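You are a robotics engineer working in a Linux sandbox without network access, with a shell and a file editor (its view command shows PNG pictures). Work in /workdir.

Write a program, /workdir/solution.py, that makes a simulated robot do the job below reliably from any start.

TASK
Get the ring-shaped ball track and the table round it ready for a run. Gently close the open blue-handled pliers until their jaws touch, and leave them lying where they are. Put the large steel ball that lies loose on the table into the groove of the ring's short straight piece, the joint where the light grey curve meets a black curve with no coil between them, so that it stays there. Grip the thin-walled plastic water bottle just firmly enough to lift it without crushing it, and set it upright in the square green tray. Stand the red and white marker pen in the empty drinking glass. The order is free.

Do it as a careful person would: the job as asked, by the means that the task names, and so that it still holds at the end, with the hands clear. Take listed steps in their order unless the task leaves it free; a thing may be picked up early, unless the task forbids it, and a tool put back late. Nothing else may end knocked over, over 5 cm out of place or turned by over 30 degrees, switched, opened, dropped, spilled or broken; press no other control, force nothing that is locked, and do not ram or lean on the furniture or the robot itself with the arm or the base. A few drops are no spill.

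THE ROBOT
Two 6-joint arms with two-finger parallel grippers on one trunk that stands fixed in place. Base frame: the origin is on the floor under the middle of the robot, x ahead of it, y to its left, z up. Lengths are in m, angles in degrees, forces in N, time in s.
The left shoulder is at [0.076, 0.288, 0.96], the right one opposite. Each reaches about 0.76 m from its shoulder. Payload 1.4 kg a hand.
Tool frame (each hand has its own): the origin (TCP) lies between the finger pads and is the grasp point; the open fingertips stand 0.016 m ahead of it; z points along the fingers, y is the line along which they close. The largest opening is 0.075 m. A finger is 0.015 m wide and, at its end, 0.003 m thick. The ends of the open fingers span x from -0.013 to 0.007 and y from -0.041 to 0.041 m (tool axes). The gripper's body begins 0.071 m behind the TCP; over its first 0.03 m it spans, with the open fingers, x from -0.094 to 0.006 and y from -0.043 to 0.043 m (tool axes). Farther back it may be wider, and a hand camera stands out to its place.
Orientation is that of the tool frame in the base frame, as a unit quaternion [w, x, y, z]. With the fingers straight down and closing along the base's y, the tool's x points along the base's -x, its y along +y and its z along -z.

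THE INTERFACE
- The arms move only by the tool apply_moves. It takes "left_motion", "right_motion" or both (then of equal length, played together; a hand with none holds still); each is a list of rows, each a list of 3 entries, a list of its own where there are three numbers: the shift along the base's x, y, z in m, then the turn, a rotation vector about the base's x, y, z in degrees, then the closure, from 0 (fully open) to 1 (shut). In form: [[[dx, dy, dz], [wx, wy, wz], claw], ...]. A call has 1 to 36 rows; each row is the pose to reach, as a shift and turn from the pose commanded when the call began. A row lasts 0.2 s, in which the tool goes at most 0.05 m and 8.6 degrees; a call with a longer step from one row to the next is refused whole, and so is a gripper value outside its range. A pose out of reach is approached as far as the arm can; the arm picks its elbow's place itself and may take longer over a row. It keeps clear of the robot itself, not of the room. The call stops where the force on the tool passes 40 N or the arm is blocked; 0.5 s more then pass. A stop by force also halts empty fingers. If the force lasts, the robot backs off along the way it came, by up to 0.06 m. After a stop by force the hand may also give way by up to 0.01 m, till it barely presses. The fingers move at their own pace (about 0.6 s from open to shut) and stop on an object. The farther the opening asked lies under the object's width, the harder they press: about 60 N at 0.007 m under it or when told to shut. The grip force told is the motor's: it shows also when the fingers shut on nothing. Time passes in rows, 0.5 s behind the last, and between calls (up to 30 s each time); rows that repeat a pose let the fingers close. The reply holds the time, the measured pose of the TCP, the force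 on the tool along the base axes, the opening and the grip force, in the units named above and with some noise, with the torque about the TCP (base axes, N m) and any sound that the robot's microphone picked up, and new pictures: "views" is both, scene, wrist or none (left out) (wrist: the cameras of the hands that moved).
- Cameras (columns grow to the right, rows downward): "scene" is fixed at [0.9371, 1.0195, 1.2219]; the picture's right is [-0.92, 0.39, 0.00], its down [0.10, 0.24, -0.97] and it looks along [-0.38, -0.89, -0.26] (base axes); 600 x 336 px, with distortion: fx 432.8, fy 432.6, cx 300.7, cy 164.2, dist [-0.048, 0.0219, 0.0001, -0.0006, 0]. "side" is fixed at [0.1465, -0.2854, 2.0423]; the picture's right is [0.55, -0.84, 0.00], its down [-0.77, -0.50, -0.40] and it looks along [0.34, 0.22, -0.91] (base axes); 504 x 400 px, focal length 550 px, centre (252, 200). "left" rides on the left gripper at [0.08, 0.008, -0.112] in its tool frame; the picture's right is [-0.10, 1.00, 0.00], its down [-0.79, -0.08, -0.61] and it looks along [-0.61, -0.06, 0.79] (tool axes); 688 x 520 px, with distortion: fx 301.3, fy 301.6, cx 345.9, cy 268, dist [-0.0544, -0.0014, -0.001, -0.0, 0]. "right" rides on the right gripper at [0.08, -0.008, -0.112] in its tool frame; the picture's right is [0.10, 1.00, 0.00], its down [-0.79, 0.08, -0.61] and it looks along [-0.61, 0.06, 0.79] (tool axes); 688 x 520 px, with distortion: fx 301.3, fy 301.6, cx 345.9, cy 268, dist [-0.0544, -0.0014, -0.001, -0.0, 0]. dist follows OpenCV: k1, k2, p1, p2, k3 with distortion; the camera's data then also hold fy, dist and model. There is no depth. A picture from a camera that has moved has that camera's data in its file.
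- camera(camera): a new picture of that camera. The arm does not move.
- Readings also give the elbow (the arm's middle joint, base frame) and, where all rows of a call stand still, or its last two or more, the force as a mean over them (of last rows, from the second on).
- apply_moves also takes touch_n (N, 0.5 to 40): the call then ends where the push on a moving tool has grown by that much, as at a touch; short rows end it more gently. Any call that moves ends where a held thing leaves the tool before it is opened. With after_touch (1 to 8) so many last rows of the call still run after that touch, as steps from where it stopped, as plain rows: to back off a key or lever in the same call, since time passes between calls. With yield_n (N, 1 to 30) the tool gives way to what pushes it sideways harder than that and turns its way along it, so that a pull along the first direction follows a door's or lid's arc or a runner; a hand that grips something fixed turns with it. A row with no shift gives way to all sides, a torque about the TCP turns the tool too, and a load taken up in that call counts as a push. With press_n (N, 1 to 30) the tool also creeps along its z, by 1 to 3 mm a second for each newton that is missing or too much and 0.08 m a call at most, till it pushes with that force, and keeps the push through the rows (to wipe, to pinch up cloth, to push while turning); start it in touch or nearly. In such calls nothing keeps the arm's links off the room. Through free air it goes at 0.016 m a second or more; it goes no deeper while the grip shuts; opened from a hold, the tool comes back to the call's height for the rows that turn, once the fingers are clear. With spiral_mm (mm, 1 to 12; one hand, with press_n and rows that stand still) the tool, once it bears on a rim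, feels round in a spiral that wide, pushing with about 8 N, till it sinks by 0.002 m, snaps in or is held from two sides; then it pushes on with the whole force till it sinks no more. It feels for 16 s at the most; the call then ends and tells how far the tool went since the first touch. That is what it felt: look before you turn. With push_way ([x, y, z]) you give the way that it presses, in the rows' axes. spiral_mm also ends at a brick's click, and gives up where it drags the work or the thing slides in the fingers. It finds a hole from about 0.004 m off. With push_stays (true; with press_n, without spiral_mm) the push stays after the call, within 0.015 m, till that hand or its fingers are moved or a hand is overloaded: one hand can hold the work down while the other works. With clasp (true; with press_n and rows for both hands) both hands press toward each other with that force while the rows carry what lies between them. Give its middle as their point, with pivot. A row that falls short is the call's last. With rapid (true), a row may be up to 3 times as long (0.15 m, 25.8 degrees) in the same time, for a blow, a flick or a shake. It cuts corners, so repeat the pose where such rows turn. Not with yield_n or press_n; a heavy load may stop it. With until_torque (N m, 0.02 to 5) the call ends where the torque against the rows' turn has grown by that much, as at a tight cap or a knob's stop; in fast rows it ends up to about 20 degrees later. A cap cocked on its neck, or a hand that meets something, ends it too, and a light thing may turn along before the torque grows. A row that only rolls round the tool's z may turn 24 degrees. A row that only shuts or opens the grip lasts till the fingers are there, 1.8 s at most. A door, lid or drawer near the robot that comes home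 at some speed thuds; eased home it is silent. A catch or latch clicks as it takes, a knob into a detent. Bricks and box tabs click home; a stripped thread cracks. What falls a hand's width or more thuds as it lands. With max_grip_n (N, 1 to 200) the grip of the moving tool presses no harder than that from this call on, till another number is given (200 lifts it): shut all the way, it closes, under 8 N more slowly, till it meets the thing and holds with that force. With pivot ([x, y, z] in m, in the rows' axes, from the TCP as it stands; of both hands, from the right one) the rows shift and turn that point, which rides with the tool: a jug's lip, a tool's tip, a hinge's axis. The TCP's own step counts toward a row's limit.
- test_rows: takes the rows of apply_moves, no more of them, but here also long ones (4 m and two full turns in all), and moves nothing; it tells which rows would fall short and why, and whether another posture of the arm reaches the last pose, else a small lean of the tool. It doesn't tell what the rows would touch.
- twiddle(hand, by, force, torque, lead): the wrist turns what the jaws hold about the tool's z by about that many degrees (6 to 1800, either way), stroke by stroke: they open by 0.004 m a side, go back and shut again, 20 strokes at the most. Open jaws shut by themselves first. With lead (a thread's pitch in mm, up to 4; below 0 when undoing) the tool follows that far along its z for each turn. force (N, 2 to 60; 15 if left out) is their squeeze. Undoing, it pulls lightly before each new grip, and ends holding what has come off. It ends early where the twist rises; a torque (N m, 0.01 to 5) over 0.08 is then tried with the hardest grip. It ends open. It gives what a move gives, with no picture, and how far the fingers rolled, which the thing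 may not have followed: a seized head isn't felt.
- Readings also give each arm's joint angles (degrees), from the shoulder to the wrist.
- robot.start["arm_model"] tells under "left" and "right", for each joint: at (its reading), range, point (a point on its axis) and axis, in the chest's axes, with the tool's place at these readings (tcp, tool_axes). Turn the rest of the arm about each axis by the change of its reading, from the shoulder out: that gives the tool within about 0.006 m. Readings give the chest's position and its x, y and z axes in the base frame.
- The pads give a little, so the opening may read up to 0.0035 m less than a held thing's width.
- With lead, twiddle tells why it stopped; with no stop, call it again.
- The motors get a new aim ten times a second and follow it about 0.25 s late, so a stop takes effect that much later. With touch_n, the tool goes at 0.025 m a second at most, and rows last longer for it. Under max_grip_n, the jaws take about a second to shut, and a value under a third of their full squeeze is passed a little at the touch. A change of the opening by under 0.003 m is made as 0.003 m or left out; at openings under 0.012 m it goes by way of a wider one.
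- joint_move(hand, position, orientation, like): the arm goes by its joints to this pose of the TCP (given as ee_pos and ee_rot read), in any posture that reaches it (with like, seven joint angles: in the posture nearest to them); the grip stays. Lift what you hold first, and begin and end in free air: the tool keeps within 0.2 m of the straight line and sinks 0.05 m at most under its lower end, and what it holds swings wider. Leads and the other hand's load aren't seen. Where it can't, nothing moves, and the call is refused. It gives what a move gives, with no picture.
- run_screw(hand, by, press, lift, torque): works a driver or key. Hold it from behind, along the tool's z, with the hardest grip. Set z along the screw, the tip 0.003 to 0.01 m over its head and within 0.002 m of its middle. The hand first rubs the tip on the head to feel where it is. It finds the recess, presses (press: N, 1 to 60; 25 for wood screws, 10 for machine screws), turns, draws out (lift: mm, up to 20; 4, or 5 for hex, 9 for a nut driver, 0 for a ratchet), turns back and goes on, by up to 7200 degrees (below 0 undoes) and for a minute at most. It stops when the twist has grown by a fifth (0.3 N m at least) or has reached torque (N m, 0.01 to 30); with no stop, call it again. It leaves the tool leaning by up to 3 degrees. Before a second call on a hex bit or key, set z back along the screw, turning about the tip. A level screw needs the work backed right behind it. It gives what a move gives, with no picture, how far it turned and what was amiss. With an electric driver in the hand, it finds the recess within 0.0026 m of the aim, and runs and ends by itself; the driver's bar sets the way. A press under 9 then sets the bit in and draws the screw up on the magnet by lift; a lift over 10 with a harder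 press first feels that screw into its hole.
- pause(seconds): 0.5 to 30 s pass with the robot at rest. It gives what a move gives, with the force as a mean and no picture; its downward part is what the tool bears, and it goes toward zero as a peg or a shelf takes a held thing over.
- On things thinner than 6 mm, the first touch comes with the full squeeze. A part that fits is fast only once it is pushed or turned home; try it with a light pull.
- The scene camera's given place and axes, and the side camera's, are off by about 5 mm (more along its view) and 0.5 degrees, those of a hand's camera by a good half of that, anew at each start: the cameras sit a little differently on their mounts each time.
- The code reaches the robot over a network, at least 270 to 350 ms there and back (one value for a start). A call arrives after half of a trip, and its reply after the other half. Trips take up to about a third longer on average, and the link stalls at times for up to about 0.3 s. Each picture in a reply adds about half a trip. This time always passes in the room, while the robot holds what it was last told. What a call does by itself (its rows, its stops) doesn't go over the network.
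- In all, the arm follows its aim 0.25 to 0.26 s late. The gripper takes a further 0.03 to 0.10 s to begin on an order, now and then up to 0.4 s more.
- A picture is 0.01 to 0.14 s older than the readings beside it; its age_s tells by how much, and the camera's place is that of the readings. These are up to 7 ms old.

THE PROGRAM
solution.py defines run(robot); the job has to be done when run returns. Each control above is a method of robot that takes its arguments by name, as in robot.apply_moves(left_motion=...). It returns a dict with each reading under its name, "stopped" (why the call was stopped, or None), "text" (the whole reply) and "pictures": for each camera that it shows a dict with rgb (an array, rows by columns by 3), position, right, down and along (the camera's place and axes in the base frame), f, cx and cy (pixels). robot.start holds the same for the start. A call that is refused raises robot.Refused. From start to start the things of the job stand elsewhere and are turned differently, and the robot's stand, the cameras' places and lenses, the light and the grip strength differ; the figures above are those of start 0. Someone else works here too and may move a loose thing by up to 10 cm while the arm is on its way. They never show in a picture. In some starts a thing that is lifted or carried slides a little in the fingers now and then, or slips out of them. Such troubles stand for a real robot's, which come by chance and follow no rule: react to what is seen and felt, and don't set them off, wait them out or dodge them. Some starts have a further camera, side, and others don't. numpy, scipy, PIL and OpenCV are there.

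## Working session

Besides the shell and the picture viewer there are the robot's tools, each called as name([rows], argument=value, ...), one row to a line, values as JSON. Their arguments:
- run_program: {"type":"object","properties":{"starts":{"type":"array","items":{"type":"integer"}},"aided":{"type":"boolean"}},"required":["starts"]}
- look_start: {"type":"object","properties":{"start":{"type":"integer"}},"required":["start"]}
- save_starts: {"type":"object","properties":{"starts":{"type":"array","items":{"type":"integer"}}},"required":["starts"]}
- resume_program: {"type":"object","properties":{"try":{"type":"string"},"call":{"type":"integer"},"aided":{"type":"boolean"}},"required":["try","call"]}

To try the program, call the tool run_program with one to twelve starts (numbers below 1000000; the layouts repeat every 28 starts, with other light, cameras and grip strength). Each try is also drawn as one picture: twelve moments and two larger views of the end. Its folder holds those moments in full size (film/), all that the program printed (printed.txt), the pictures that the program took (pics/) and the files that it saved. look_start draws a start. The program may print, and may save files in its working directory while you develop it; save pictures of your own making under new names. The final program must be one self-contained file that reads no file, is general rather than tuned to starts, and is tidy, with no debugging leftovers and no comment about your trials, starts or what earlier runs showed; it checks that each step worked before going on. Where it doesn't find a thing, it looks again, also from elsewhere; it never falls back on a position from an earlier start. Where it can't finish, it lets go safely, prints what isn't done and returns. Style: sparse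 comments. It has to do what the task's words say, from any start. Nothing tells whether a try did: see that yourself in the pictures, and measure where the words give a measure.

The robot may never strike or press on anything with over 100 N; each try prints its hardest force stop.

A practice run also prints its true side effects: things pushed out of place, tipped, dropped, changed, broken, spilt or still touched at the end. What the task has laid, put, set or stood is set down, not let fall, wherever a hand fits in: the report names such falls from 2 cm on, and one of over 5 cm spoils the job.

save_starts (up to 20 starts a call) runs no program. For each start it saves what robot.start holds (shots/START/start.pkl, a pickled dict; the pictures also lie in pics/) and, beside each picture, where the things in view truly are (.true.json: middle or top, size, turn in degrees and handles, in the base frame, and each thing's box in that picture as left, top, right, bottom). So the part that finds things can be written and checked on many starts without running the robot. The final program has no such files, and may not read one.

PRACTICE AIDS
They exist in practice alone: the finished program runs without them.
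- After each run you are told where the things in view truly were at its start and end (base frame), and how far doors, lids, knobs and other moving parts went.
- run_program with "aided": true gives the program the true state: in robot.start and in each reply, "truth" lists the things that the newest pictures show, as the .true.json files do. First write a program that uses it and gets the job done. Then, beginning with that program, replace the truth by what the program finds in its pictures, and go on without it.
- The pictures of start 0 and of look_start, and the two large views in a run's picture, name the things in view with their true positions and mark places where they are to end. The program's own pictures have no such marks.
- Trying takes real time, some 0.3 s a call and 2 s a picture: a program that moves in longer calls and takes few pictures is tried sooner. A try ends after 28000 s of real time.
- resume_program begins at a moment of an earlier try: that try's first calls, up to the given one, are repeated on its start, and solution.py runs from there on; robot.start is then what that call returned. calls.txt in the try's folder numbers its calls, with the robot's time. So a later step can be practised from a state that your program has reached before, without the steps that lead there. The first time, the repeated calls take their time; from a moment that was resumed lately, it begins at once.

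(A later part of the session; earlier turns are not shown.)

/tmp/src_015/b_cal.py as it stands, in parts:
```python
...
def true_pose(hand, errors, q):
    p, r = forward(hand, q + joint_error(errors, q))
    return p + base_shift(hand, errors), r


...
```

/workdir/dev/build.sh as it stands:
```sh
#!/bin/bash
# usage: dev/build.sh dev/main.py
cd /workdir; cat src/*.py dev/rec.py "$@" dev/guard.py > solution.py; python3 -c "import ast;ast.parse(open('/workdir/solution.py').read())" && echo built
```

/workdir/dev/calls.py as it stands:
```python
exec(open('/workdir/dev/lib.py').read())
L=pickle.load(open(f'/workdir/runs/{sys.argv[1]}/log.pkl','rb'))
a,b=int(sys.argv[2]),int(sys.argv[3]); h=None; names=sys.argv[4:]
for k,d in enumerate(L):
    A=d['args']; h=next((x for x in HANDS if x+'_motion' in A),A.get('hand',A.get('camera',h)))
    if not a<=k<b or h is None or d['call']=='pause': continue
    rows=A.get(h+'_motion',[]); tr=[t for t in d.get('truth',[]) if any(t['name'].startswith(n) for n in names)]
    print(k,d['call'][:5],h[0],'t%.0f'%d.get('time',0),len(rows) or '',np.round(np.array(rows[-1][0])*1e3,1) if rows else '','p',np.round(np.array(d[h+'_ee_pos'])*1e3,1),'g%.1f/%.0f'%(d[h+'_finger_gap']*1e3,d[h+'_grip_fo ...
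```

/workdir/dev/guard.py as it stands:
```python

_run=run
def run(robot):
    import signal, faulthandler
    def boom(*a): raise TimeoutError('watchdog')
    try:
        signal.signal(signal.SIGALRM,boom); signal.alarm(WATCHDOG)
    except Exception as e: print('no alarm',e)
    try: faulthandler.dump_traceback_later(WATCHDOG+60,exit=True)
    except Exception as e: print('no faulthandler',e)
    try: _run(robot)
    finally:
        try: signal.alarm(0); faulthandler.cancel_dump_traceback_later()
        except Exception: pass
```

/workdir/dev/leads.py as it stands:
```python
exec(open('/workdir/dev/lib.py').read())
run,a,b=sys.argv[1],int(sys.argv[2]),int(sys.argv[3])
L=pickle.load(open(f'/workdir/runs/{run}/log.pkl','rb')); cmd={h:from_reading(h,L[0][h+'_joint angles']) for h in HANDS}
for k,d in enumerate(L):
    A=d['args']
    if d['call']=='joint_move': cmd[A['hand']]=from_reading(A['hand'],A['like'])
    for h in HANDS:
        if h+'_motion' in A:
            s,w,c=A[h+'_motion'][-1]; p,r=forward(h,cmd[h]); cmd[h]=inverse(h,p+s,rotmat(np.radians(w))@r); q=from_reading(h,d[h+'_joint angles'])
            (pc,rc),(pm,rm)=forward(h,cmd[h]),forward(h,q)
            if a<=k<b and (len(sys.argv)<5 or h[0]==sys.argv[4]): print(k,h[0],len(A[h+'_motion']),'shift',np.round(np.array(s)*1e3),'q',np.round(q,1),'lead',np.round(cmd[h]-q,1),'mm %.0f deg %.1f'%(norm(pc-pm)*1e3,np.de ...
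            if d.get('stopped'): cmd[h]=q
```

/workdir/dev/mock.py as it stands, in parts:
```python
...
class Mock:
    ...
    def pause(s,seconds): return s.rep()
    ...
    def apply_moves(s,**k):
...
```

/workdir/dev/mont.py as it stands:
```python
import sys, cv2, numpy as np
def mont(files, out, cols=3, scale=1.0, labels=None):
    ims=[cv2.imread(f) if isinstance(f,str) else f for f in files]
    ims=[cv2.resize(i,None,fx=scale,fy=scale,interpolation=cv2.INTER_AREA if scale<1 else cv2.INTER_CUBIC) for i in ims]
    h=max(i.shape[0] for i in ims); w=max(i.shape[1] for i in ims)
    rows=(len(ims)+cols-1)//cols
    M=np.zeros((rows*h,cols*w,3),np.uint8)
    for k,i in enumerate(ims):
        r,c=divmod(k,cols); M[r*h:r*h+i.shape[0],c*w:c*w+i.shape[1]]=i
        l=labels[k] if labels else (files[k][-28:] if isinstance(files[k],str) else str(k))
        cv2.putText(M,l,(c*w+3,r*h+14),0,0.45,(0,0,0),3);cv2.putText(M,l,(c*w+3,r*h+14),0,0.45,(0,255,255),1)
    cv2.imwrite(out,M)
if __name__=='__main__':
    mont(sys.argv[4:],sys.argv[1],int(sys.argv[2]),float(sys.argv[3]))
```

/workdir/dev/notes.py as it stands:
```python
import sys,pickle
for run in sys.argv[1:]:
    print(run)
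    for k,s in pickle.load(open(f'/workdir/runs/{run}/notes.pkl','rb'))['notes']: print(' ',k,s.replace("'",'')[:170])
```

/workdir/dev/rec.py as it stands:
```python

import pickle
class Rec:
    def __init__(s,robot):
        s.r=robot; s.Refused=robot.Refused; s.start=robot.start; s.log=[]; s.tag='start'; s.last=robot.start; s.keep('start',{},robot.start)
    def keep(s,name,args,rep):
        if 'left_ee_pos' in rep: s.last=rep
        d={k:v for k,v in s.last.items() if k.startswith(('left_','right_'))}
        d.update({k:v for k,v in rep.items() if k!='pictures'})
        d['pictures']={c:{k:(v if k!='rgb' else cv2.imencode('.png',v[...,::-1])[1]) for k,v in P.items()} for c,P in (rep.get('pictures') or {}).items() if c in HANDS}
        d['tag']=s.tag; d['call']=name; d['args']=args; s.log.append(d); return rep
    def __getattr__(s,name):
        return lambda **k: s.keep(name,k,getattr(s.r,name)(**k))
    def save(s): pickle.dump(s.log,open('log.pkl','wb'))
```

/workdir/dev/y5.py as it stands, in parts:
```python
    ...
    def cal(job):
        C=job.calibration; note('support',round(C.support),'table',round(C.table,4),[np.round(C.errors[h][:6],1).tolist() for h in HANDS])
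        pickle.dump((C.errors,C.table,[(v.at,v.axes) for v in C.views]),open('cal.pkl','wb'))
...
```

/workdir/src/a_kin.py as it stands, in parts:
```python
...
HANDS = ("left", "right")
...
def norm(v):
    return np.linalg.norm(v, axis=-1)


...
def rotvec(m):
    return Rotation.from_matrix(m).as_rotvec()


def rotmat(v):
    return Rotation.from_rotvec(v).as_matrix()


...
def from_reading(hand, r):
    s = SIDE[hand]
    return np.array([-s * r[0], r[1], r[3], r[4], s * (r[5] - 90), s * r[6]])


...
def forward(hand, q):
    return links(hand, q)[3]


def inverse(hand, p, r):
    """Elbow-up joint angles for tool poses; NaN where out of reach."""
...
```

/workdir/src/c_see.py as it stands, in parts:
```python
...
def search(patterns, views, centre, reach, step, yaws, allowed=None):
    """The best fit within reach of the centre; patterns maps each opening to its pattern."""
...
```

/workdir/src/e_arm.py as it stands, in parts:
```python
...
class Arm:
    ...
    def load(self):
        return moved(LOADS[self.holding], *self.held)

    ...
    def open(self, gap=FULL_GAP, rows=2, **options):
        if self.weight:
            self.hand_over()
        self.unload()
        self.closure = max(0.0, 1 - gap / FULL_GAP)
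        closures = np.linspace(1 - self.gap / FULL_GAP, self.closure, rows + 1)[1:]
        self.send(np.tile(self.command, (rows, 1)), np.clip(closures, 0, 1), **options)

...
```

```bash
cd /workdir; export OMP_NUM_THREADS=1; python3 dev/calls.py 018_start115 193 290 water bottle "green" tray | grep -v " l t" | cut -c1-260; python3 - <<'E'
import pickle
L=pickle.load(open('/workdir/runs/018_start115/log.pkl','rb'))
for k in (197,198,211,265): print(k,L[k]['text'][:900],'\n')
print([t['name'] for t in L[0]['truth']])
E
```

```text
193 apply r t482 12 [20.3  5.5  0.1] p [ 771.8 -109.5  920.8] g74.9/0 F [-9 -3  2]  [([0.798, -0.12, 0.856], 0)] 
195 apply r t486 4 [0. 0. 0.] p [ 772.2 -110.1  919.9] g61.2/5 F [-5 -2  1]  [([0.797, -0.12, 0.857], 0)] 
196 apply r t487 4 [0. 0. 0.] p [ 772.2 -110.1  919.9] g61.2/4 F [-5 -3  2]  [([0.797, -0.12, 0.857], 0)] 
197 apply r t492 17 [-16.7  -4.4  86.1] p [ 746.3 -118.9  922.8] g61.2/4 F [-1  0 -1] stopped in row 17 (right hand): the arm was blocked; the commanded pose is now the measured one [([0.767, -0.127, 0.858], 5)] 
198 apply r t498 21 [-38.4 -11.1  55.9] p [ 702.4 -130.2  924. ] g61.2/4 F [ 0  0 -1] stopped in row 21 (right hand): the arm was blocked; the commanded pose is now the measured one [([0.729, -0.136, 0.86], 2)] 
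199 apply r t502 13 [-33.1  -8.9  35.5] p [ 665.7 -140.5  919.4] g60.4/12 F [-1  0 -3] stopped in row 13 (right hand): the arm was blocked; the commanded pose is now the measured one [([0.693, -0.145, 0.857], 0)] 
200 apply r t505 9 [-15.2  -4.   35. ] p [ 645.6 -143.6  917.7] g60.8/6 F [-2 -1 -1] stopped in row 9 (right hand): the arm was blocked; the commanded pose is now the measured one [([0.674, -0.149, 0.857], 0)] 
201 apply r t508 9 [-12.5  -3.8  34.1] p [ 628.7 -147.8  916.4] g60.8/6 F [-1  0 -2] stopped in row 9 (right hand): the arm was blocked; the commanded pose is now the measured one [([0.657, -0.153, 0.857], 0)] 
202 apply r t511 10 [-11.6  -4.9  33.1] p [ 611.9 -152.2  916. ] g60.8/6 F [ 0  1 -2] stopped in row 10 (right hand): the arm was blocked; the commanded pose is now the measured one [([0.641, -0.157, 0.857], 0)] 
204 apply r t517 14 [66.7 35.5 29.8] p [ 671.3 -122.9  923. ] g60.8/6 F [-8 -3 -2]  [([0.693, -0.133, 0.862], 15)] 
205 apply r t520 14 [36.8  9.   2.6] p [ 709.6 -113.3  923. ] g60.8/6 F [-11  -3  -1]  [([0.733, -0.122, 0.86], 11)] 
206 apply r t523 5 [-2.   2.   1.4] p [ 708.6 -111.6  919.5] g60.8/6 F [0 0 0] stopped in row 5 (right hand): the arm was blocked; the commanded pose is now the measured one [([0.733, -0.121, 0.859], 10)] 
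207 apply r t525 9 [  5.5   3.  -11. ] p [ 714.2 -109.5  918.7] g60.8/6 F [-5 -2  2]  [([0.739, -0.119, 0.859], 14)] 
209 apply r t530 12 [ -6.7  -2.1 -40.3] p [ 716.8 -108.7  915.8] g60.8/6 F [-4 -1  3]  [([0.741, -0.118, 0.859], 15)] 
210 apply r t532 4 [0. 0. 0.] p [ 712.2 -109.4  890.6] g74.9/0 F [0 0 2]  [([0.714, -0.125, 0.856], 0)] 
211 apply r t536 16 [-67.2 -17.5  13.3] p [ 640.7 -128.8  877.2] g74.9/0 F [0 0 0] stopped in row 16 (right hand): the arm was blocked; the commanded pose is now the measured one [([0.714, -0.125, 0.856], 0)] 
212 apply r t538 4 [0. 0. 0.] p [ 640.7 -128.8  877.2] g74.9/0 F [0 0 0]  [([0.714, -0.125, 0.856], 0)] 
215 apply r t550 14 [ -75.2 -187.2   55.9] p [ 564.  -313.3  924.6] g74.9/0 F [ 2  1 -2]  [([0.714, -0.125, 0.856], 0)] 
216 apply r t554 14 [-249.4  -76.8  101.3] p [ 319.1 -393.2 1033.8] g74.9/0 F [3 0 2]  [([0.714, -0.125, 0.856], 0)] 
220 joint r t559   p [ 318.5 -393.4 1032. ] g74.9/0 F [4 0 3]  [([0.714, -0.125, 0.856], 0)] 
231 apply r t596 20 [176.7 111.8   4.4] p [ 491.7 -283.8 1038.4] g74.9/0 F [ 0 -1  0]  [([0.714, -0.125, 0.856], 0)] 
232 apply r t601 20 [ 41.5 325.4  16.3] p [ 535.    39.8 1055.6] g74.9/0 F [-6 -8 -4]  [([0.714, -0.125, 0.856], 0)] 
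234 camer r t0   p [ 534.9   39.8 1055.8] g74.9/0 F [-4 -6 -3]  [([0.714, -0.125, 0.856], 0)] 
235 apply r t608 19 [-20.4 -61.  -42.8] p [ 515.9  -15.3 1002.7] g74.9/0 F [3 4 1]  [([0.714, -0.125, 0.856], 0)] 
236 apply r t613 19 [-32.3   0.5  -0.7] p [ 483.   -16.4 1001.9] g74.9/0 F [7 5 3]  [([0.714, -0.125, 0.856], 0)] 
237 apply r t617 19 [12.9 -3.9 50.7] p [ 496.8  -20.1 1051.9] g74.9/0 F [4 2 2]  [([0.714, -0.125, 0.856], 0)] 
239 camer r t0   p [ 496.8  -20.2 1051.9] g74.9/0 F [4 2 2]  [([0.714, -0.125, 0.856], 0)] 
240 apply r t624 19 [-180.4 -374.3  -24.4] p [ 317.5 -394.3 1034. ] g74.9/0 F [4 0 2]  [([0.714, -0.125, 0.856], 0)] 
241 apply r t635 24 [ 260.8  302.3 -104.9] p [578.6 -93.5 937.4] g74.9/0 F [2 0 0]  [([0.714, -0.125, 0.856], 0)] 
242 apply r t637 5 [ 47.7  10.8 -42.3] p [621.6 -80.4 896. ] g74.9/0 F [-5 -3  1]  [([0.714, -0.125, 0.856], 0)] 
245 camer r t0   p [622.  -80.6 896.1] g74.9/0 F [-5 -2  2]  [([0.714, -0.125, 0.856], 0)] 
248 apply r t648 7 [ 23.2 -12.   -1.9] p [644.8 -92.6 890.7] g74.9/0 F [-10  -5   3]  [([0.714, -0.125, 0.856], 0)] 
253 apply r t655 6 [ 21.7 -11.5   3.1] p [ 667.1 -103.   896.9] g74.9/0 F [-6 -3  2]  [([0.714, -0.125, 0.856], 0)] 
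257 apply r t661 7 [ 19.4 -11.1  -1.3] p [ 686.8 -115.2  895.1] g74.9/0 F [-7 -3  2]  [([0.714, -0.125, 0.856], 0)] 
259 apply r t664 2 [-1.2  5.1  2.2] p [ 686.8 -113.   893.1] g74.9/0 F [1 0 1]  [([0.714, -0.125, 0.856], 0)] 
261 apply r t666 3 [-0.5 -0.1 10.1] p [ 686.4 -113.1  893. ] g74.9/0 F [-2 -2 -1]  [([0.714, -0.125, 0.856], 0)] 
263 apply r t670 4 [0. 0. 0.] p [ 687.2 -111.9  893.8] g62.7/4 F [4 2 0]  [([0.713, -0.127, 0.857], 1)] 
264 apply r t672 4 [0. 0. 0.] p [ 687.1 -111.9  893.8] g62.7/4 F [ 4  3 -1]  [([0.713, -0.127, 0.857], 1)] 
265 apply r t676 14 [-13.7   9.   64.4] p [ 671.1 -104.5  928.8] g62.7/4 F [ 8  5 -5]  [([0.697, -0.121, 0.889], 0)] 
268 apply r t682 14 [-44.7 -53.1  -1. ] p [ 622.1 -155.3  930.6] g62.7/4 F [ 7  4 -6]  [([0.648, -0.166, 0.891], 0)] 
269 apply r t685 14 [-62.4 -65.9   2.2] p [ 560.5 -220.   937. ] g62.7/4 F [ 4  3 -5]  [([0.587, -0.229, 0.897], 1)] 
282 apply r t707 7 [  1.6  -4.5 -28.6] p [ 561.8 -225.2  919.9] g62.7/4 F [-1  1  0]  [([0.588, -0.234, 0.882], 1)] 
284 apply r t711 9 [  0.    0.5 -28.3] p [ 562.4 -224.2  895.3] g62.7/4 F [0 0 0]  [([0.59, -0.233, 0.859], 1)] 
286 apply r t715 12 [ -7.6  -2.3 -22.6] p [ 562.6 -223.9  893.3] g62.7/5 F [-1 -1  3]  [([0.591, -0.234, 0.859], 1)] 
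288 apply r t718 4 [0. 0. 0.] p [ 562.6 -224.3  893.2] g72.6/0 F [0 0 2]  [([0.591, -0.232, 0.858], 0)] 
197 time: 492.0
left_ee_pos: [0.5556, 0.1637, 1.1486]
left_ee_rot: [0.457, 0.761, 0.461, -0.003]
left_wrist_force: [1.6, 0.6, 0.5]
left_wrist_torque: [0.0, 0.0, -0.01]
left_finger_gap: 0.0745
left_grip_force: 0.1
left_joint angles: [7.2, 25.8, 0.0, 48.9, 64.4, 50.2, -94.9]
left_elbow: [0.194, 0.2829, 1.198]
right_ee_pos: [0.7463, -0.1189, 0.9228]
right_ee_rot: [0.625, -0.072, 0.773, 0.081]
right_wrist_force: [-1.0, 0.4, -0.8]
right_wrist_torque: [0.04, -0.02, -0.04]
right_finger_gap: 0.0612
right_grip_force: 4.2
right_joint angles: [15.2, 58.6, 0.0, 64.2, -20.9, 92.4, 2.5]
right_elbow: [0.2968, -0.2361, 1.0979]
right joints allow a turn about the tool's z of: [110.0, -120.0]
chest position: [0.0, -0.0, 0.9599]
chest axes: [[1.0, 0.0, -0.0001], [0.0, 1.0, 0.0], [0.0001, 0.0, 1.0]]
stops so far: 1
stopped in row 17 (right hand): the arm was blocked; the commanded pose is now the measured one 

198 time: 497.6
left_ee_pos: [0.5557, 0.1639, 1.1485]
left_ee_rot: [0.457, 0.76, 0.461, -0.003]
left_wrist_force: [-0.8, 0.1, -0.3]
left_wrist_torque: [-0.01, 0.01, 0.02]
left_finger_gap: 0.0745
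left_grip_force: 0.1
left_joint angles: [7.2, 25.8, 0.0, 48.9, 64.4, 50.2, -94.9]
left_elbow: [0.194, 0.2829, 1.198]
right_ee_pos: [0.7024, -0.1302, 0.924]
right_ee_rot: [0.639, -0.071, 0.762, 0.082]
right_wrist_force: [-0.3, -0.4, -1.2]
right_wrist_torque: [0.03, -0.01, 0.03]
right_finger_gap: 0.0612
right_grip_force: 4.3
right_joint angles: [15.3, 48.4, 0.0, 85.6, -34.2, 92.6, 2.4]
right_elbow: [0.2702, -0.243, 1.1349]
right joints allow a turn about the tool's z of: [110.0, -120.0]
chest position: [0.0, -0.0, 0.9599]
chest axes: [[1.0, 0.0, -0.0001], [0.0, 1.0, 0.0], [0.0001, 0.0, 1.0]]
stops so far: 2
stopped in row 21 (right hand): the arm was blocked; the commanded pose is now the measured one 

211 time: 536.2
left_ee_pos: [0.5556, 0.1645, 1.1492]
left_ee_rot: [0.458, 0.76, 0.461, -0.002]
left_wrist_force: [-4.9, 0.3, -4.3]
left_wrist_torque: [-0.05, -0.05, 0.0]
left_finger_gap: 0.0745
left_grip_force: 0.0
left_joint angles: [7.1, 25.9, 0.0, 48.7, 64.5, 50.2, -95.0]
left_elbow: [0.194, 0.2829, 1.198]
right_ee_pos: [0.6407, -0.1288, 0.8772]
right_ee_rot: [0.644, -0.074, 0.757, 0.086]
right_wrist_force: [0.5, 0.2, -0.1]
right_wrist_torque: [-0.01, 0.01, 0.02]
right_finger_gap: 0.0749
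right_grip_force: 0.0
right_joint angles: [17.4, 45.1, 0.0, 106.8, -53.0, 94.2, 2.7]
right_elbow: [0.258, -0.2381, 1.1461]
right joints allow a turn about the tool's z of: [110.0, -120.0]
chest position: [-0.0001, -0.0, 0.9599]
chest axes: [[1.0, 0.0, 0.0], [0.0, 1.0, 0.0], [0.0, 0.0, 1.0]]
stops so far: 8
stopped in row 16 (right hand): the arm was blocked; the commanded pose is now the measured one 

265 time: 675.5
left_ee_pos: [0.4329, 0.0468, 1.2111]
left_ee_rot: [-0.009, -0.46, 0.76, -0.459]
left_wrist_force: [-0.1, 0.8, 1.2]
left_wrist_torque: [0.04, 0.02, -0.01]
left_finger_gap: 0.0745
left_grip_force: 0.1
left_joint angles: [17.7, 11.3, 0.0, 63.9, 58.6, 56.9, 94.6]
left_elbow: [0.128, 0.2779, 1.2189]
right_ee_pos: [0.6711, -0.1045, 0.9288]
right_ee_rot: [0.647, 0.232, 0.721, -0.083]
right_wrist_force: [8.1, 4.8, -4.6]
right_wrist_torque: [0.02, 0.01, 0.1]
right_finger_gap: 0.0627
right_grip_force: 4.2
right_joint angles: [28.8, 52.5, 0.0, 76.1, -24.4, 143.0, 22.0]
right_elbow: [0.2609, -0.1891, 1.1211]
right joints allow a turn about the tool's z of: [90.0, -140.0]
chest position: [0.0, -0.0, 0.9599]
chest axes: [[1.0, 0.0, -0.0001], [0.0, 1.0, 0.0], [0.0001, 0.0, 1.0]]
stops so far: 8 

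['pliers handle', 'large steel ball', 'straight track groove', 'water bottle', 'pin tray', 'marker pen', 'rinsing glass', 'long-nose pliers', 'speckled track curve', 'steel ball']
```

```bash
cd /workdir; export OMP_NUM_THREADS=1; python3 dev/t_block.py 018_start119 018_start123 018_start128 018_start129 018_start133 018_start140 018_start130 | cut -c1-200
```

```text
start119 196 r 18 cmd [-12 -13  85] got [-20 -10  28] lead 9>49 deg 6.0 F [ 9.6  2.6 -4.6] |F| 11.0 T [ 0.01 -0.03 -0.03] 
start119 199 r 21 cmd [-75   5  -3] got [-77   1   1] lead 49>46 deg 6.7 F [ 5.4  0.1 -5.1] |F| 7.4 T [-0.03  0.06  0.02] 
start119 200 r 21 cmd [-118    4    1] got [-116    6   10] lead 46>37 deg 6.6 F [ 4.6  0.2 -5.4] |F| 7.1 T [-0.05  0.14  0.08] 
start119 203 r 7 cmd [ -1   0 -29] got [ -1   0 -15] lead 36>22 deg 4.9 F [0.1 0.  0.4] |F| 0.4 T [-0.04  0.08  0.04] 
start119 205 r 9 cmd [  6  -1 -22] got [  4   1 -22] lead 23>24 deg 4.6 F [-2.7  0.2 -0.2] |F| 2.7 T [ 0.02  0.04 -0.03] 
start123 214 r 17 cmd [-15  -2  83] got [-24  -5  29] lead 8>46 deg 5.7 F [ 8.3  2.  -6.1] |F| 10.5 T [ 0.03 -0.07  0.01] 
start123 217 r 16 cmd [-59  -3   2] got [-60  -5   3] lead 46>46 deg 7.2 F [ 6.9  1.4 -5. ] |F| 8.6 T [-0.03  0.11  0.01] 
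start123 218 r 16 cmd [-83  -5   2] got [-82  -6   8] lead 46>40 deg 6.6 F [ 5.3  0.5 -4.2] |F| 6.8 T [-0.04  0.11  0.05] 
start123 221 r 7 cmd [ -2   1 -30] got [ -1   3 -13] lead 40>24 deg 5.0 F [ 0.8 -0.1  0.2] |F| 0.8 T [0.02 0.13 0.  ] 
start128 190 l 18 cmd [-10  12  86] got [-17  12  31] lead 8>47 deg 6.2 F [ 7.2 -3.6 -4.4] |F| 9.2 T [0.   0.02 0.03] 
start128 193 l 8 cmd [-13 -25  55] got [-11 -21  46] lead 47>55 deg 7.3 F [-0.5  0.6 -5.5] |F| 5.6 T [-0.02 -0.04 -0.02] 
start128 194 l 18 cmd [-98 -87 -13] got [-98 -87  -8] lead 55>50 deg 7.5 F [ 6.2 -3.7 -2.8] |F| 7.7 T [ 0.07  0.11 -0.05] 
start128 195 l 14 cmd [-58 -59 -48] got [-59 -58 -25] lead 50>28 deg 5.6 F [-6.   3.5 -0.7] |F| 7.0 T [0.03 0.08 0.08] 
start128 198 l 4 cmd [  3  -2 -13] got [  1  -1 -19] lead 28>33 deg 6.4 F [-4.9  3.4 -0.9] |F| 6.0 T [0.1  0.1  0.01] 
start128 200 l 8 cmd [  2   0 -27] got [  2  -2 -22] lead 33>28 deg 5.5 F [-5.1  2.9  0. ] |F| 5.9 T [ 0.07  0.04 -0.02] 
start129 200 r 23 cmd [ -8  -2 103] got [-18  -2  39] lead 10>55 deg 7.0 F [12.4  1.6 -5.5] |F| 13.7 T [-0.03 -0.06 -0.02] 
start129 203 r 21 cmd [-72   7 -10] got [-73   4  -5] lead 55>51 deg 7.4 F [ 6.   0.2 -4.6] |F| 7.6 T [-0.05  0.14  0.06] 
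start129 204 r 21 cmd [-117    8   -6] got [-117    9    4] lead 51>41 deg 6.9 F [ 5.   0.9 -5.2] |F| 7.3 T [-0.11  0.13  0.05] 
start129 207 r 7 cmd [ -1   3 -28] got [ -1   3 -14] lead 41>28 deg 5.6 F [ 0.4 -1.   0.2] |F| 1.1 T [-0.1   0.14  0.03] 
start129 209 r 8 cmd [  5  -6 -25] got [  2  -3 -24] lead 28>27 deg 5.3 F [-3.7 -0.9 -0.1] |F| 3.8 T [0.04 0.09 0.  ] 
start133 195 r 21 cmd [-13   0 102] got [-18  -5  36] lead 8>59 deg 7.7 F [ 9.1  3.9 -4.6] |F| 10.9 T [-0.08  0.08  0.04] 
start133 198 r 20 cmd [-53 -62 -12] got [-55 -58  -4] lead 59>50 deg 7.5 F [ 5.8  3.8 -5.1] |F| 8.6 T [-0.02  0.13 -0.06] 
start133 199 r 20 cmd [ -92 -100   -8] got [ -91 -101    4] lead 50>39 deg 6.8 F [ 4.4  0.3 -4.8] |F| 6.5 T [ 0.    0.14 -0.07] 
start133 202 r 7 cmd [ -1   1 -28] got [ -1   0 -15] lead 37>24 deg 5.0 F [-2.3  1.1  0.7] |F| 2.6 T [-0.08  0.14 -0.07] 
start133 205 r 8 cmd [  4   2 -25] got [  2   1 -22] lead 24>23 deg 4.9 F [-3.4 -1.3  0.5] |F| 3.7 T [0.01 0.07 0.03] 
start140 234 r 16 cmd [-13  -7  80] got [-21  -5  31] lead 7>43 deg 5.7 F [ 1.8  0.1 -5.2] |F| 5.5 T [-0.01 -0.14 -0.05] 
start140 237 r 24 cmd [-122   66    5] got [-123   60    9] lead 42>39 deg 6.2 F [ 5.9  0.2 -5. ] |F| 7.7 T [-0.04  0.08  0.1 ] 
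start140 240 r 7 cmd [ -2   1 -31] got [ -1   2 -15] lead 39>23 deg 4.7 F [ 1.  -0.8  0.2] |F| 1.3 T [-0.07  0.04  0.06] 
start130 217 r 16 cmd [-15  -2  80] got [-23  -4  31] lead 7>43 deg 5.7 F [ 6.9  1.  -5. ] |F| 8.6 T [ 0.   -0.09 -0.01] 
start130 220 r 24 cmd [-116  -25    7] got [-116  -26   12] lead 44>38 deg 6.6 F [ 4.6  0.8 -4.9] |F| 6.8 T [-0.04  0.09  0.01] 
start130 223 r 7 cmd [ -1   0 -29] got [  0   1 -14] lead 39>24 deg 5.1 F [ 0.1  0.  -1. ] |F| 1.0 T [-0.05  0.1   0.01] 
```

```bash
cd /workdir; export OMP_NUM_THREADS=1; python3 dev/leads.py 018_start115 395 415 r;  python3 dev/calls.py 018_start115 398 415 marker | grep -v " l t" | cut -c1-220; cat runs/016_start115/printed.txt | cut -c1-150; cat runs/017_start115/printed.txt | cut -c1-150; python3 dev/notes.py 018_start115 018_start119 018_start123 018_start128 018_start129 018_start133 018_start140 018_start130 | grep support
```

```text
398 r 4 shift [-2. -3. 16.] q [ 20.4  50.4  67.6 -30.3  26.8   2.2] lead [-0.2 -1.4  0.6 -0.8 -0.3 -0.2] mm 15 deg 1.6 F [12.  5. -0.] 
400 r 3 shift [-5.  5.  2.] q [ 20.6  49.7  68.3 -30.4  27.1   2.4] lead [ 0.1 -1.3  0.6 -0.9  0.   0.4] mm 14 deg 1.8 F [ 8.  2. -0.] 
404 r 6 shift [  5.  -6. -44.] q [ 20.4  51.4  70.6 -34.   26.7   2.7] lead [-0.2  0.4  0.5 -0.7 -0.2  0.2] mm 7 deg 0.4 F [-1. -0.  2.] 
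406 r 5 shift [-3.  7. 29.] q [ 20.6  51.1  69.3 -33.2  26.9   2.7] lead [ 0.  -0.9  0.2 -0.7  0.3 -0.5] mm 12 deg 1.3 F [0. 0. 0.]  the arm was blocked; the
408 r 6 shift [-0. -1. 39.] q [ 20.6  50.3  66.6 -29.3  26.9   2.7] lead [-0.1 -1.6 -0.4 -0.2 -0.1 -0.6] mm 23 deg 2.0 F [-1. -1.  1.]  the arm was blocked; the
409 r 4 shift [0. 0. 0.] q [ 20.5  50.2  66.7 -28.9  27.    2.6] lead [ 0.1  0.1 -0.1 -0.4 -0.1  0.1] mm 2 deg 0.5 F [-3. -1.  0.] 
412 r 7 shift [ -55. -105.   73.] q [16.  25.  80.  -4.5 17.6  5.9] lead [-0.1 -0.8  0.8 -0.1 -0.7  0.6] mm 4 deg 0.9 F [9. 3. 2.] 
413 r 21 shift [-314. -302.  -78.] q [-20.   -0.3  91.8  76.2  -0.2  -0. ] lead [-0.2 -0.5  0.9 -0.3 -0.3 -0.3] mm 3 deg 0.6 F [ 5. -0.  3.] 
398 apply r t1010 4 [-1.8 -3.4 15.9] p [ 683.9    9.9 1031.5] g18.6/24 F [12  5  0]  [([0.709, 0.005, 0.937], 83)] 
400 apply r t1012 3 [-5.2  5.3  1.6] p [ 680.4   12.3 1035. ] g18.6/24 F [8 2 0]  [([0.707, 0.004, 0.941], 83)] 
404 apply r t1018 6 [  5.5  -5.8 -44.3] p [ 682.2    9.1 1010.2] g17.9/22 F [-1  0  2]  [([0.707, 0.002, 0.919], 83)] 
406 apply r t1022 5 [-3.   6.5 28.6] p [ 681.8   12.7 1020.4] g17.9/22 F [0 0 0] stopped in row 5 (right hand): the arm was blocked; the commanded pose is now the measured one [([0.709, 0.004, 0.928], 84)] 
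408 apply r t1026 6 [-0.3 -0.5 38.6] p [ 683.4   12.5 1037. ] g17.9/21 F [-1 -1  1] stopped in row 6 (right hand): the arm was blocked; the commanded pose is now the measured one [([0.71, 0.004, 0.944], 83)] 
409 apply r t1028 4 [0. 0. 0.] p [ 683.2   12.2 1035.2] g38.0/0 F [-3 -1  0]  [([0.718, 0.014, 0.828], 71)] SOUND
412 apply r t1039 7 [ -55.4 -104.9   73. ] p [ 629.5  -89.1 1107.3] g38.0/0 F [9 3 2]  [([0.718, 0.014, 0.828], 71)] 
413 apply r t1044 21 [-314.  -302.4  -78. ] p [ 316.7 -394.5 1033.6] g38.0/0 F [5 0 3]  [([0.718, 0.014, 0.828], 71)] 
slow 36 t 504.7 z [ 769. -114.  975.] F [-11.  -2.  -4.] [0.778, -0.12, 0.905] 
still 10 t 507.5 z [ 769. -114.  975.] F [-9. -3. -4.] [0.778, -0.12, 0.905] 
still 2 t 508.7 z [ 769. -114.  975.] F [-8. -1. -4.] [0.778, -0.12, 0.905] 
down 6 t 511.3 z [ 764. -116.  924.] F [-2. -0. -1.] [0.771, -0.122, 0.858] in row 6 (right hand): the arm was blocked; the
still 10 t 514.6 z [ 764. -116.  923.] F [4. 1. 1.] [0.77, -0.122, 0.858] in row 10 (right hand): the arm was blocked; th
fast 4 t 516.8 z [ 745. -120.  932.] F [-4. -1. -4.] [0.734, -0.127, 0.858] in row 4 (right hand): the force on the tool pa
still 2 t 518.6 z [ 741. -120.  917.] F [ 5.  2. -0.] [0.735, -0.127, 0.858] in row 2 (right hand): the arm was blocked; the
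still 10 t 521.4 z [ 741. -120.  917.] F [5. 1. 0.] [0.735, -0.127, 0.858] 
step 3 t 522.8 z [ 740. -120.  917.] F [-1. -0. -0.] [0.734, -0.127, 0.858] 
step 3 t 524.3 z [ 735. -122.  918.] F [-13.  -3.  -3.] [0.727, -0.129, 0.858] 
down 6 t 526.3 z [ 747. -118.  916.] F [1. 1. 2.] [0.744, -0.123, 0.859] 
still 10 t 529.1 z [ 747. -118.  916.] F [6. 2. 2.] [0.744, -0.123, 0.859] 
slow t 504.7 [ 769 -114  975] [64.2 42.7 -6.1] F [-11  -2  -4] 0.905 
dn0 t 505.9 [ 770 -114  976] [64.5 41.9 -5.9] F [11  3 -2] 0.906 
dn1 t 507.6 [ 764 -116  949] [65.3 42.8 -3.3] F [0 0 0] 0.881 in row 2 (right hand): the arm was blocked; the
pause t 509.4 [ 764 -116  949] [65.3 42.8 -3.3] F [ 0  1 -1] 0.881 
pause t 511.3 [ 764 -116  948] [65.3 42.8 -3.3] F [ 0  0 -1] 0.881 
up0 t 513.0 [ 758 -118  930] [65.7 43.2 -0.4] F [ 1  0 -1] 0.863 in row 2 (right hand): the arm was blocked; the
pause t 514.8 [ 758 -118  929] [65.7 43.2 -0.4] F [3 0 0] 0.863 
open t 516.9 [ 762 -117  935] [66.  43.  -2.3] F [9 3 0] 0.857 
  52 support 777 table 0.7541 [[-0.1, -0.2, 0.5, 1.0, 0.5, -2.8], [0.1, 0.3, -0.6, 10.6, 2.3, 2.1]]
  51 support 830 table 0.7492 [[-0.5, -0.1, 0.5, 3.2, 2.0, -2.6], [0.5, 0.2, 0.7, -2.5, -1.2, 0.8]]
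  51 support 861 table 0.7452 [[-0.3, -0.2, 0.8, -2.6, 0.7, 1.7], [0.4, 0.1, 0.8, -1.6, -1.2, 2.8]]
  52 support 898 table 0.7479 [[-0.3, 0.1, 0.3, -0.2, 0.9, -0.5], [0.3, -0.1, 0.9, -1.5, -0.1, 0.9]]
  52 support 782 table 0.7468 [[-0.0, -0.4, 1.0, 0.6, 0.5, -2.9], [-0.0, 0.3, 0.1, -3.3, -0.1, -3.6]]
  52 support 903 table 0.7492 [[-0.2, -0.1, 0.4, -0.5, -0.7, 2.3], [0.3, -0.0, 0.4, 2.8, -1.8, 0.3]]
  52 support 531 table 0.7471 [[-0.2, 0.5, 0.5, 0.1, -0.5, 6.5], [0.2, 0.6, 0.7, -2.8, -1.3, -2.9]]
  51 support 1045 table 0.7462 [[-0.2, 0.1, 0.5, -3.1, -2.2, -2.2], [0.4, 0.1, 0.8, -0.6, -3.8, -0.9]]
```

```bash
cd /workdir; export OMP_NUM_THREADS=1; cat > dev/t_block2.py <<'E'
exec(open('/workdir/dev/lib.py').read())
rows=[]
for run in sys.argv[1:]:
    L=pickle.load(open(f'/workdir/runs/{run}/log.pkl','rb')); E=pickle.load(open(f'/workdir/runs/{run}/cal.pkl','rb'))[0]
    cmd={h:from_reading(h,L[0][h+'_joint angles']) for h in HANDS}
    for k,d in enumerate(L):
        A=d['args']
        if d['call']=='joint_move': cmd[A['hand']]=from_reading(A['hand'],A['like'])
        for h in HANDS:
            if h+'_motion' in A:
                s,w,c=A[h+'_motion'][-1]; p,r=forward(h,cmd[h]); cmd[h]=inverse(h,p+s,rotmat(np.radians(w))@r); q=from_reading(h,d[h+'_joint angles'])
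                (pc,rc),(pm,rm)=forward(h,cmd[h]),forward(h,q); pt,rt=true_pose(h,E[h],q)
                st='blocked' in str(d.get('stopped'))
                if norm(pt-pc)>.055 or st: rows.append((norm(pt-pc),f"{run[1:3]}_{run[9:]} {k} {h[0]} true-cmd {np.round((pt-pc)*1e3).astype(int)} {norm(pt-pc)*1e3:.0f} deg {np.degrees(norm(rotvec(rc@rt.T))):.1f} lead {norm(pm-pc)*1e3:.0f} F {np.round(d[h+'_wrist_force']).astype(int)} {'BLOCKED' if st else ''}"))
                if d.get('stopped'): cmd[h]=q
for r in sorted(rows): print(r[1])
E
python3 dev/t_block2.py 015_start115 018_start115 018_start119 018_start123 018_start128 018_start129 018_start133 018_start140 018_start130 015_start112 015_start122 015_start126 015_start133
```

```text
18_115 212 r true-cmd [ 25  -2 -49] 55 deg 11.8 lead 0 F [0 0 0] 
18_115 178 r true-cmd [ 29  -5 -47] 55 deg 11.9 lead 7 F [ 0 -1  1] 
15_115 402 r true-cmd [ 13  -5 -54] 55 deg 12.2 lead 22 F [-2  0 -1] 
18_128 194 l true-cmd [ -2   6 -55] 55 deg 8.6 lead 50 F [ 6 -4 -3] 
18_115 393 r true-cmd [ 30   0 -47] 55 deg 10.7 lead 4 F [-5 -2  1] 
15_115 555 r true-cmd [ 15  -4 -54] 56 deg 11.8 lead 22 F [ 7  0 -3] 
15_115 225 r true-cmd [ 26  -1 -50] 56 deg 11.1 lead 1 F [-2 -1  1] 
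18_115 263 r true-cmd [ 30  -6 -48] 57 deg 13.7 lead 7 F [4 2 0] 
18_115 264 r true-cmd [ 30  -6 -48] 57 deg 13.7 lead 7 F [ 4  3 -1] 
18_115 261 r true-cmd [ 30  -7 -48] 57 deg 13.8 lead 7 F [-2 -2 -1] 
18_115 211 r true-cmd [ 26  -3 -52] 58 deg 11.7 lead 3 F [0 0 0] BLOCKED
15_115 206 r true-cmd [ 28  -1 -52] 59 deg 10.9 lead 1 F [ 1  1 -1] 
18_115 284 r true-cmd [ 26  -2 -53] 60 deg 15.9 lead 14 F [0 0 0] 
18_115 409 r true-cmd [ 32  -2 -51] 60 deg 11.2 lead 2 F [-3 -1  0] 
15_115 270 r true-cmd [ 29   1 -53] 61 deg 12.7 lead 3 F [-3 -1  0] 
18_128 193 l true-cmd [ -1   4 -62] 62 deg 8.3 lead 55 F [ 0  1 -6] 
18_115 282 r true-cmd [ 25  -2 -57] 62 deg 16.8 lead 18 F [-1  1  0] 
15_133 207 r true-cmd [  5   0 -62] 63 deg 11.3 lead 45 F [ 7  2 -5] 
15_115 500 r true-cmd [ 12  -6 -62] 63 deg 13.1 lead 31 F [-1  1 -2] 
15_115 201 r true-cmd [ 27  -2 -57] 63 deg 11.6 lead 6 F [-3 -1  2] 
15_126 202 r true-cmd [  0  -1 -64] 64 deg 10.4 lead 50 F [-2  0 -6] 
15_126 204 r true-cmd [  2   0 -64] 64 deg 10.9 lead 50 F [ 3 -1 -7] 
15_115 226 r true-cmd [ 27   2 -58] 64 deg 12.2 lead 9 F [ 6  2 -2] 
18_115 392 r true-cmd [ 20  -3 -61] 64 deg 12.5 lead 15 F [ 7  4 -1] 
15_115 445 r true-cmd [ 11  -5 -66] 67 deg 13.0 lead 35 F [-1  0 -2] 
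18_133 198 r true-cmd [  3   0 -68] 68 deg 11.9 lead 50 F [ 6  4 -5] 
18_115 406 r true-cmd [ 34  -2 -62] 71 deg 11.9 lead 12 F [0 0 0] BLOCKED
18_115 400 r true-cmd [ 34  -1 -64] 72 deg 12.5 lead 14 F [8 2 0] 
18_115 398 r true-cmd [ 33   2 -65] 73 deg 12.4 lead 15 F [12  5  0] 
18_115 269 r true-cmd [ 25  -2 -69] 73 deg 18.1 lead 29 F [ 4  3 -5] 
15_115 220 r true-cmd [ 20  -3 -71] 74 deg 15.0 lead 21 F [ 5  0 -2] 
18_115 204 r true-cmd [ 16  -8 -72] 74 deg 16.0 lead 25 F [-8 -3 -2] 
18_115 268 r true-cmd [ 24  -4 -72] 76 deg 18.4 lead 33 F [ 7  4 -6] 
15_133 199 r true-cmd [  5  -2 -77] 77 deg 11.5 lead 56 F [-4 -2 -4] 
18_133 195 r true-cmd [  5  -4 -79] 79 deg 12.2 lead 59 F [ 9  4 -5] 
18_115 205 r true-cmd [ 20  -7 -76] 79 deg 16.3 lead 26 F [-11  -3  -1] 
15_133 202 r true-cmd [  6  -3 -79] 79 deg 12.2 lead 58 F [-10  -5  -3] 
18_115 408 r true-cmd [ 34   0 -73] 80 deg 12.7 lead 23 F [-1 -1  1] BLOCKED
18_115 265 r true-cmd [ 28  -7 -75] 81 deg 18.3 lead 35 F [ 8  5 -5] 
15_115 217 r true-cmd [ 25  -6 -79] 83 deg 15.2 lead 28 F [10  2  0] BLOCKED
18_115 202 r true-cmd [ 21  -1 -81] 83 deg 16.5 lead 33 F [ 0  1 -2] BLOCKED
15_115 276 r true-cmd [ 26  -3 -79] 83 deg 16.7 lead 28 F [-12  -4   0] 
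15_115 222 r true-cmd [ 23  -2 -80] 84 deg 14.7 lead 29 F [11  2 -3] 
18_115 206 r true-cmd [ 21  -7 -82] 85 deg 18.1 lead 32 F [0 0 0] BLOCKED
18_115 200 r true-cmd [ 21   0 -84] 87 deg 16.9 lead 36 F [-2 -1 -1] BLOCKED
15_115 224 r true-cmd [ 22  -2 -84] 87 deg 14.8 lead 33 F [3 1 0] BLOCKED
18_115 201 r true-cmd [ 21  -3 -85] 88 deg 17.3 lead 37 F [-1  0 -2] BLOCKED
18_115 199 r true-cmd [ 21  -3 -89] 92 deg 17.5 lead 40 F [-1  0 -3] BLOCKED
15_115 219 r true-cmd [ 18  -3 -94] 96 deg 16.3 lead 45 F [10  2 -5] 
15_115 279 r true-cmd [  23   -2 -102] 104 deg 19.3 lead 51 F [ 2  1 -1] BLOCKED
18_115 198 r true-cmd [  19   -2 -105] 106 deg 20.0 lead 55 F [ 0  0 -1] BLOCKED
18_115 197 r true-cmd [  14   -9 -126] 128 deg 22.6 lead 77 F [-1  0 -1] BLOCKED
15_115 277 r true-cmd [  19   -6 -132] 134 deg 23.6 lead 82 F [ 2  1 -1] BLOCKED
```

```bash
cd /workdir; export OMP_NUM_THREADS=1; python3 - <<'E'
import pickle,glob,numpy as np,re
np.set_printoptions(precision=1,suppress=True,linewidth=170)
rows=[]
for f in glob.glob('runs/*/cal.pkl')+glob.glob('dev/*.cal2'):
    n=int(re.search(r'start(\d+)',f).group(1))
    try: E=pickle.load(open(f,'rb'))[0]; rows.append((n%28,n,E['left'][:6],E['right'][:6]))
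    except Exception as e: pass
for r in sorted(rows,key=lambda r:r[:2]): print(*r)
E
```

```text
0 0 [-0.2  0.6  0.3  0.1 -0.2  6.9] [ 0.2  0.2  0.5 -2.9 -1.6 -2.9]
0 0 [-0.   0.4  0.4 -0.3 -0.6  6.4] [ 0.1  0.8  1.  -3.3 -1.5 -2.9]
0 112 [-0.2  0.4  0.7 -0.  -0.4  6.3] [ 0.3  0.6  1.  -3.1 -1.5 -3.1]
0 140 [-0.2  0.5  0.5  0.1 -0.5  6.5] [ 0.2  0.6  0.7 -2.8 -1.3 -2.9]
1 1 [ 0.4 -0.4  0.3  2.5 -0.5  1.1] [-0.3 -0.   0.8 -1.5  1.1  2.7]
1 1 [ 0.3 -0.2  0.5  2.  -0.5  0.8] [-0.3 -0.   0.9 -1.7  1.1  2.7]
1 1 [ 0.4 -0.2  0.2  2.6 -0.4 -0. ] [-0.3 -0.2  0.2 -0.8  1.   2.2]
2 2 [-0.1  0.   0.6 -1.8 -0.9  1. ] [ 0.1  0.1  0.9  0.5 -1.6  1. ]
2 2 [ 0.1  0.3  0.9 -2.3 -0.9  0.9] [-0.1  0.2  0.9  0.2 -1.5  1. ]
3 3 [ 0.2  0.2  0.1  1.6  0.4 -3. ] [-0.   1.2 -3.  12.3  2.4  1. ]
3 115 [-0.1 -0.2  0.5  1.   0.5 -2.8] [ 0.1  0.3 -0.6 10.6  2.3  2.1]
3 115 [-0.  -0.1  0.6  0.7  0.5 -2.9] [ 0.   0.3 -1.  10.9  2.4  2.1]
4 4 [ 0.3 -0.   0.8  1.  -0.6  0.4] [-0.3  0.2  0.9 -2.7  1.4  2.2]
5 5 [-0.3  0.2  0.6  0.3  1.7 -3.2] [ 0.3  0.3  1.  -2.6  0.5  0.2]
5 5 [-0.1  0.7  0.6 -0.1  1.8 -3.5] [ 0.1  0.3  1.1 -2.8  0.5  0.3]
6 6 [ 0.3  0.3  1.  -4.7 -1.5  1.8] [-0.3  0.5  1.2 -3.3 -0.7  4.5]
7 7 [-0.2  0.2  0.7  2.6  1.9 -2.6] [ 0.2  0.3  0.7 -2.5 -1.2  1. ]
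7 119 [-0.5 -0.1  0.5  3.2  2.  -2.6] [ 0.5  0.2  0.7 -2.5 -1.2  0.8]
7 119 [-0.5 -0.   0.7  3.1  2.  -2.5] [ 0.5  0.2  0.4 -2.2 -1.2  0.8]
10 122 [-0.4  0.2  0.7 -1.7  1.5  0.1] [ 0.5  0.4  0.7 -3.4 -1.4 -0.2]
11 11 [-0.1  0.   0.3 -2.6  0.6  1.8] [ 0.2  0.2  0.9 -2.  -1.1  3.1]
11 123 [-0.3 -0.2  0.8 -2.6  0.7  1.7] [ 0.4  0.1  0.8 -1.6 -1.2  2.8]
14 126 [-0.2  0.   0.2 -4.   1.   0.3] [ 0.2 -0.2  0.6  1.8  0.2 -1.3]
16 16 [-0.  -0.   0.7 -0.8  0.9 -0.5] [-0.   0.1  0.7 -1.7 -0.   1.1]
16 128 [-0.3  0.1  0.3 -0.2  0.9 -0.5] [ 0.3 -0.1  0.9 -1.5 -0.1  0.9]
17 17 [ 0.2 -0.1  1.   0.4  0.6 -3.2] [-0.2  0.3 -0.1 -3.4 -0.  -3.6]
17 129 [-0.  -0.4  1.   0.6  0.5 -2.9] [-0.   0.3  0.1 -3.3 -0.1 -3.6]
18 18 [ 0.1  0.3  0.3 -2.9 -2.3 -2.4] [ 0.   0.1  0.3 -0.1 -3.7 -0.5]
18 130 [-0.2  0.1  0.5 -3.1 -2.2 -2.2] [ 0.4  0.1  0.8 -0.6 -3.8 -0.9]
21 21 [ 0.  -0.   0.4 -0.5 -0.8  2. ] [ 0.2  0.4  1.2  2.2 -1.8  0.3]
21 133 [-0.2 -0.1  0.4 -0.5 -0.7  2.3] [ 0.3 -0.   0.4  2.8 -1.8  0.3]
21 133 [-0.2 -0.2  0.4 -0.4 -0.7  2.3] [ 0.3  0.   0.3  2.9 -1.8  0.2]
```

```bash
cd /workdir; cat > dev/z2.py <<'E'
WATCHDOG=900
def run(robot):
    def show(tag,rep):
        b=[t for t in rep['truth'] if 'bottle' in t['name'] and 'centre' in t]
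        print(tag,'t',rep['time'],np.round(np.array(rep['right_ee_pos'])*1e3).astype(int),np.round(from_reading('right',rep['right_joint angles'])[1:4],1),'F',np.round(rep['right_wrist_force']).astype(int),b[0]['centre'] if b else '',(rep['stopped'] or '')[8:55]); return rep
    def mv(tag,x,z,pitch,n,**o):
        t=np.linspace(0,1,n+1)[1:]; t=t*t*(3-2*t)
        try: return show(tag,robot.apply_moves(right_motion=[[[x*s/1e3,x*s/4e3,z*s/1e3],[0,-pitch*s,0],1.0] for s in t],**o))
        except robot.Refused as e: print(tag,'refused',e); return dict(stopped='refused')
    for tag,x,o in (('touch',-17,dict(touch_n=40)),('yield',0,dict(yield_n=30)),('rapid',0,dict(rapid=True)),('torque',0,dict(until_torque=5)),('out',10,{}),('plain',0,{})):
        if not mv(tag,x,86,5,17,**o)['stopped']:
            ok=True
            for d in (-20,20,0):
                if mv('  side',d,0,0,6,**o)['stopped']: ok=False; break
            if ok: mv('  down',-x,-86,-5,17,**o)
        show('  pause',robot.pause(seconds=1))
    show('open',robot.apply_moves(right_motion=[[[0,0,0],[0,0,0],0.0]]*5))
E
dev/build.sh dev/z2.py; head -200 runs/018_start115/calls.txt | tail -8
```

```text
built
193 481.9 s apply_moves
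194 483.2 s pause
195 485.7 s apply_moves
196 487.3 s apply_moves
197 492.0 s apply_moves
198 497.6 s apply_moves
199 501.5 s apply_moves
200 504.6 s apply_moves
```

resume_program(try="018_start115", call=196, aided=true)

```text
start 115: the program ran to its end; ended at 525 s after 13 calls; force stops 2, the hardest at 40 N; side effects: none; picture: runs/019_start115/film.png
truly, at the start (base frame, m): pliers handle middle [0.445, -0.044, 0.755], turned to 25.0 degrees (shut 0.0, open 30.0); large steel ball middle [0.569, 0.059, 0.759], turned 5.0 degrees; straight track groove top [0.69, 0.156, 0.791], turned -10.0 degrees; water bottle middle [0.798, -0.12, 0.856], turned 150.0 degrees; pin tray top [0.636, -0.198, 0.752], turned -135.0 degrees; marker pen middle [0.578, -0.11, 0.759], turned -156.0 degrees; rinsing glass middle [0.703, -0.001, 0.796], turned -139.0 degrees; long-nose pliers middle [0.481, -0.014, 0.755], turned -45.0 degrees; speckled track curve middle [0.589, 0.231, 0.787], turned -135.0 degrees; steel ball middle [0.549, 0.341, 0.798], turned -135.0 degrees
truly, at the end (base frame, m): pliers handle middle [0.444, -0.032, 0.755], turned to -0.0 degrees (shut 0.0, open 30.0); large steel ball middle [0.685, 0.156, 0.81], turned 23.0 degrees; straight track groove top [0.69, 0.154, 0.791], turned -9.0 degrees; water bottle middle [0.704, -0.149, 0.856], turned 152.0 degrees; pin tray top [0.636, -0.198, 0.752], turned -135.0 degrees; marker pen middle [0.578, -0.11, 0.759], turned -156.0 degrees; rinsing glass middle [0.703, -0.001, 0.796], turned -139.0 degrees; lid middle [0.704, -0.149, 0.96], turned 152.0 degrees; pin tray middle [0.636, -0.198, 0.76], turned -135.0 degrees; tare button middle [0.935, -0.083, 0.775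], slid to -0.0 (shut 0.0, open 0.002); straight track piece middle [0.689, 0.149, 0.781], turned -9.0 degrees; parts scale middle [1.011, -0.092, 0.764], turned -135.0 degrees; long-nose pliers middle [0.474, -0.015, 0.755], turned -32.0 degrees; scale power button middle [1.003, -0.016, 0.775], slid to -0.0 (shut 0.0, open 0.002); speckled track curve middle [0.589, 0.231, 0.787], turned -135.0 degrees; silver track curve middle [0.809, 0.192, 0.786], turned -135.0 degrees
truly, parts that move: pliers handle turns from 0 (shut) to 30 (open) degrees: 25 at the start, -0 to 25 on the way, -0 at the end; tare button slides from 0 (shut) to 2 (open) mm: -0 at the start, -0 to -0 on the way, -0 at the end; scale power button slides from 0 (shut) to 2 (open) mm: -0 at the start, -0 to -0 on the way, -0 at the end
touch t 492.8 [ 747 -117  922] [ 58.8  65.  -23. ] F [-1  0 -1] [0.769, -0.125, 0.858] in row 17 (right hand): the arm was blocked; th
  pause t 494.6 [ 747 -118  922] [ 58.8  65.  -23. ] F [-1  1 -2] [0.769, -0.125, 0.858] 
yield t 499.3 [ 743 -119  955] [ 55.3  61.9 -14.4] F [ 0  1 -1] [0.764, -0.127, 0.89] in row 17 (right hand): the arm was blocked; th
  pause t 501.1 [ 743 -119  954] [ 55.3  62.  -14.4] F [ 2  0 -1] [0.764, -0.127, 0.889] 
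rapid t 505.9 [ 740 -121  992] [53.  56.2 -4.5] F [ 0  0 -1] [0.758, -0.13, 0.926] in row 17 (right hand): the arm was blocked; th
  pause t 507.7 [ 740 -121  991] [53.  56.3 -4.5] F [0 0 0] [0.758, -0.13, 0.926] 
torque t 512.4 [ 738 -123 1050] [52.4 44.1  8.1] F [ 1  0 -1] [0.751, -0.132, 0.981] in row 17 (right hand): the arm was blocked; th
  pause t 514.2 [ 738 -123 1050] [52.4 44.1  8.1] F [ 0  0 -1] [0.751, -0.132, 0.981] 
out t 517.5 [ 732 -125  994] [58.1 38.  18.4] F [11  4 -4] [0.73, -0.137, 0.924] in row 10 (right hand): the force on the tool p
  pause t 519.3 [ 735 -124 1016] [56.5 38.6 16.1] F [13  4  0] [0.738, -0.135, 0.943] 
plain t 521.4 [ 726 -126 1005] [56.5 37.9 20.6] F [-2  0 -4] [0.722, -0.139, 0.928] in row 7 (right hand): the force on the tool pa
  pause t 523.2 [ 726 -126  985] [58.2 37.6 21.3] F [17  6 -1] [0.721, -0.139, 0.913] 
open t 525.3 [ 731 -125 1017] [56.3 37.8 18.5] F [ 6  1 -1] [0.704, -0.149, 0.856]
```

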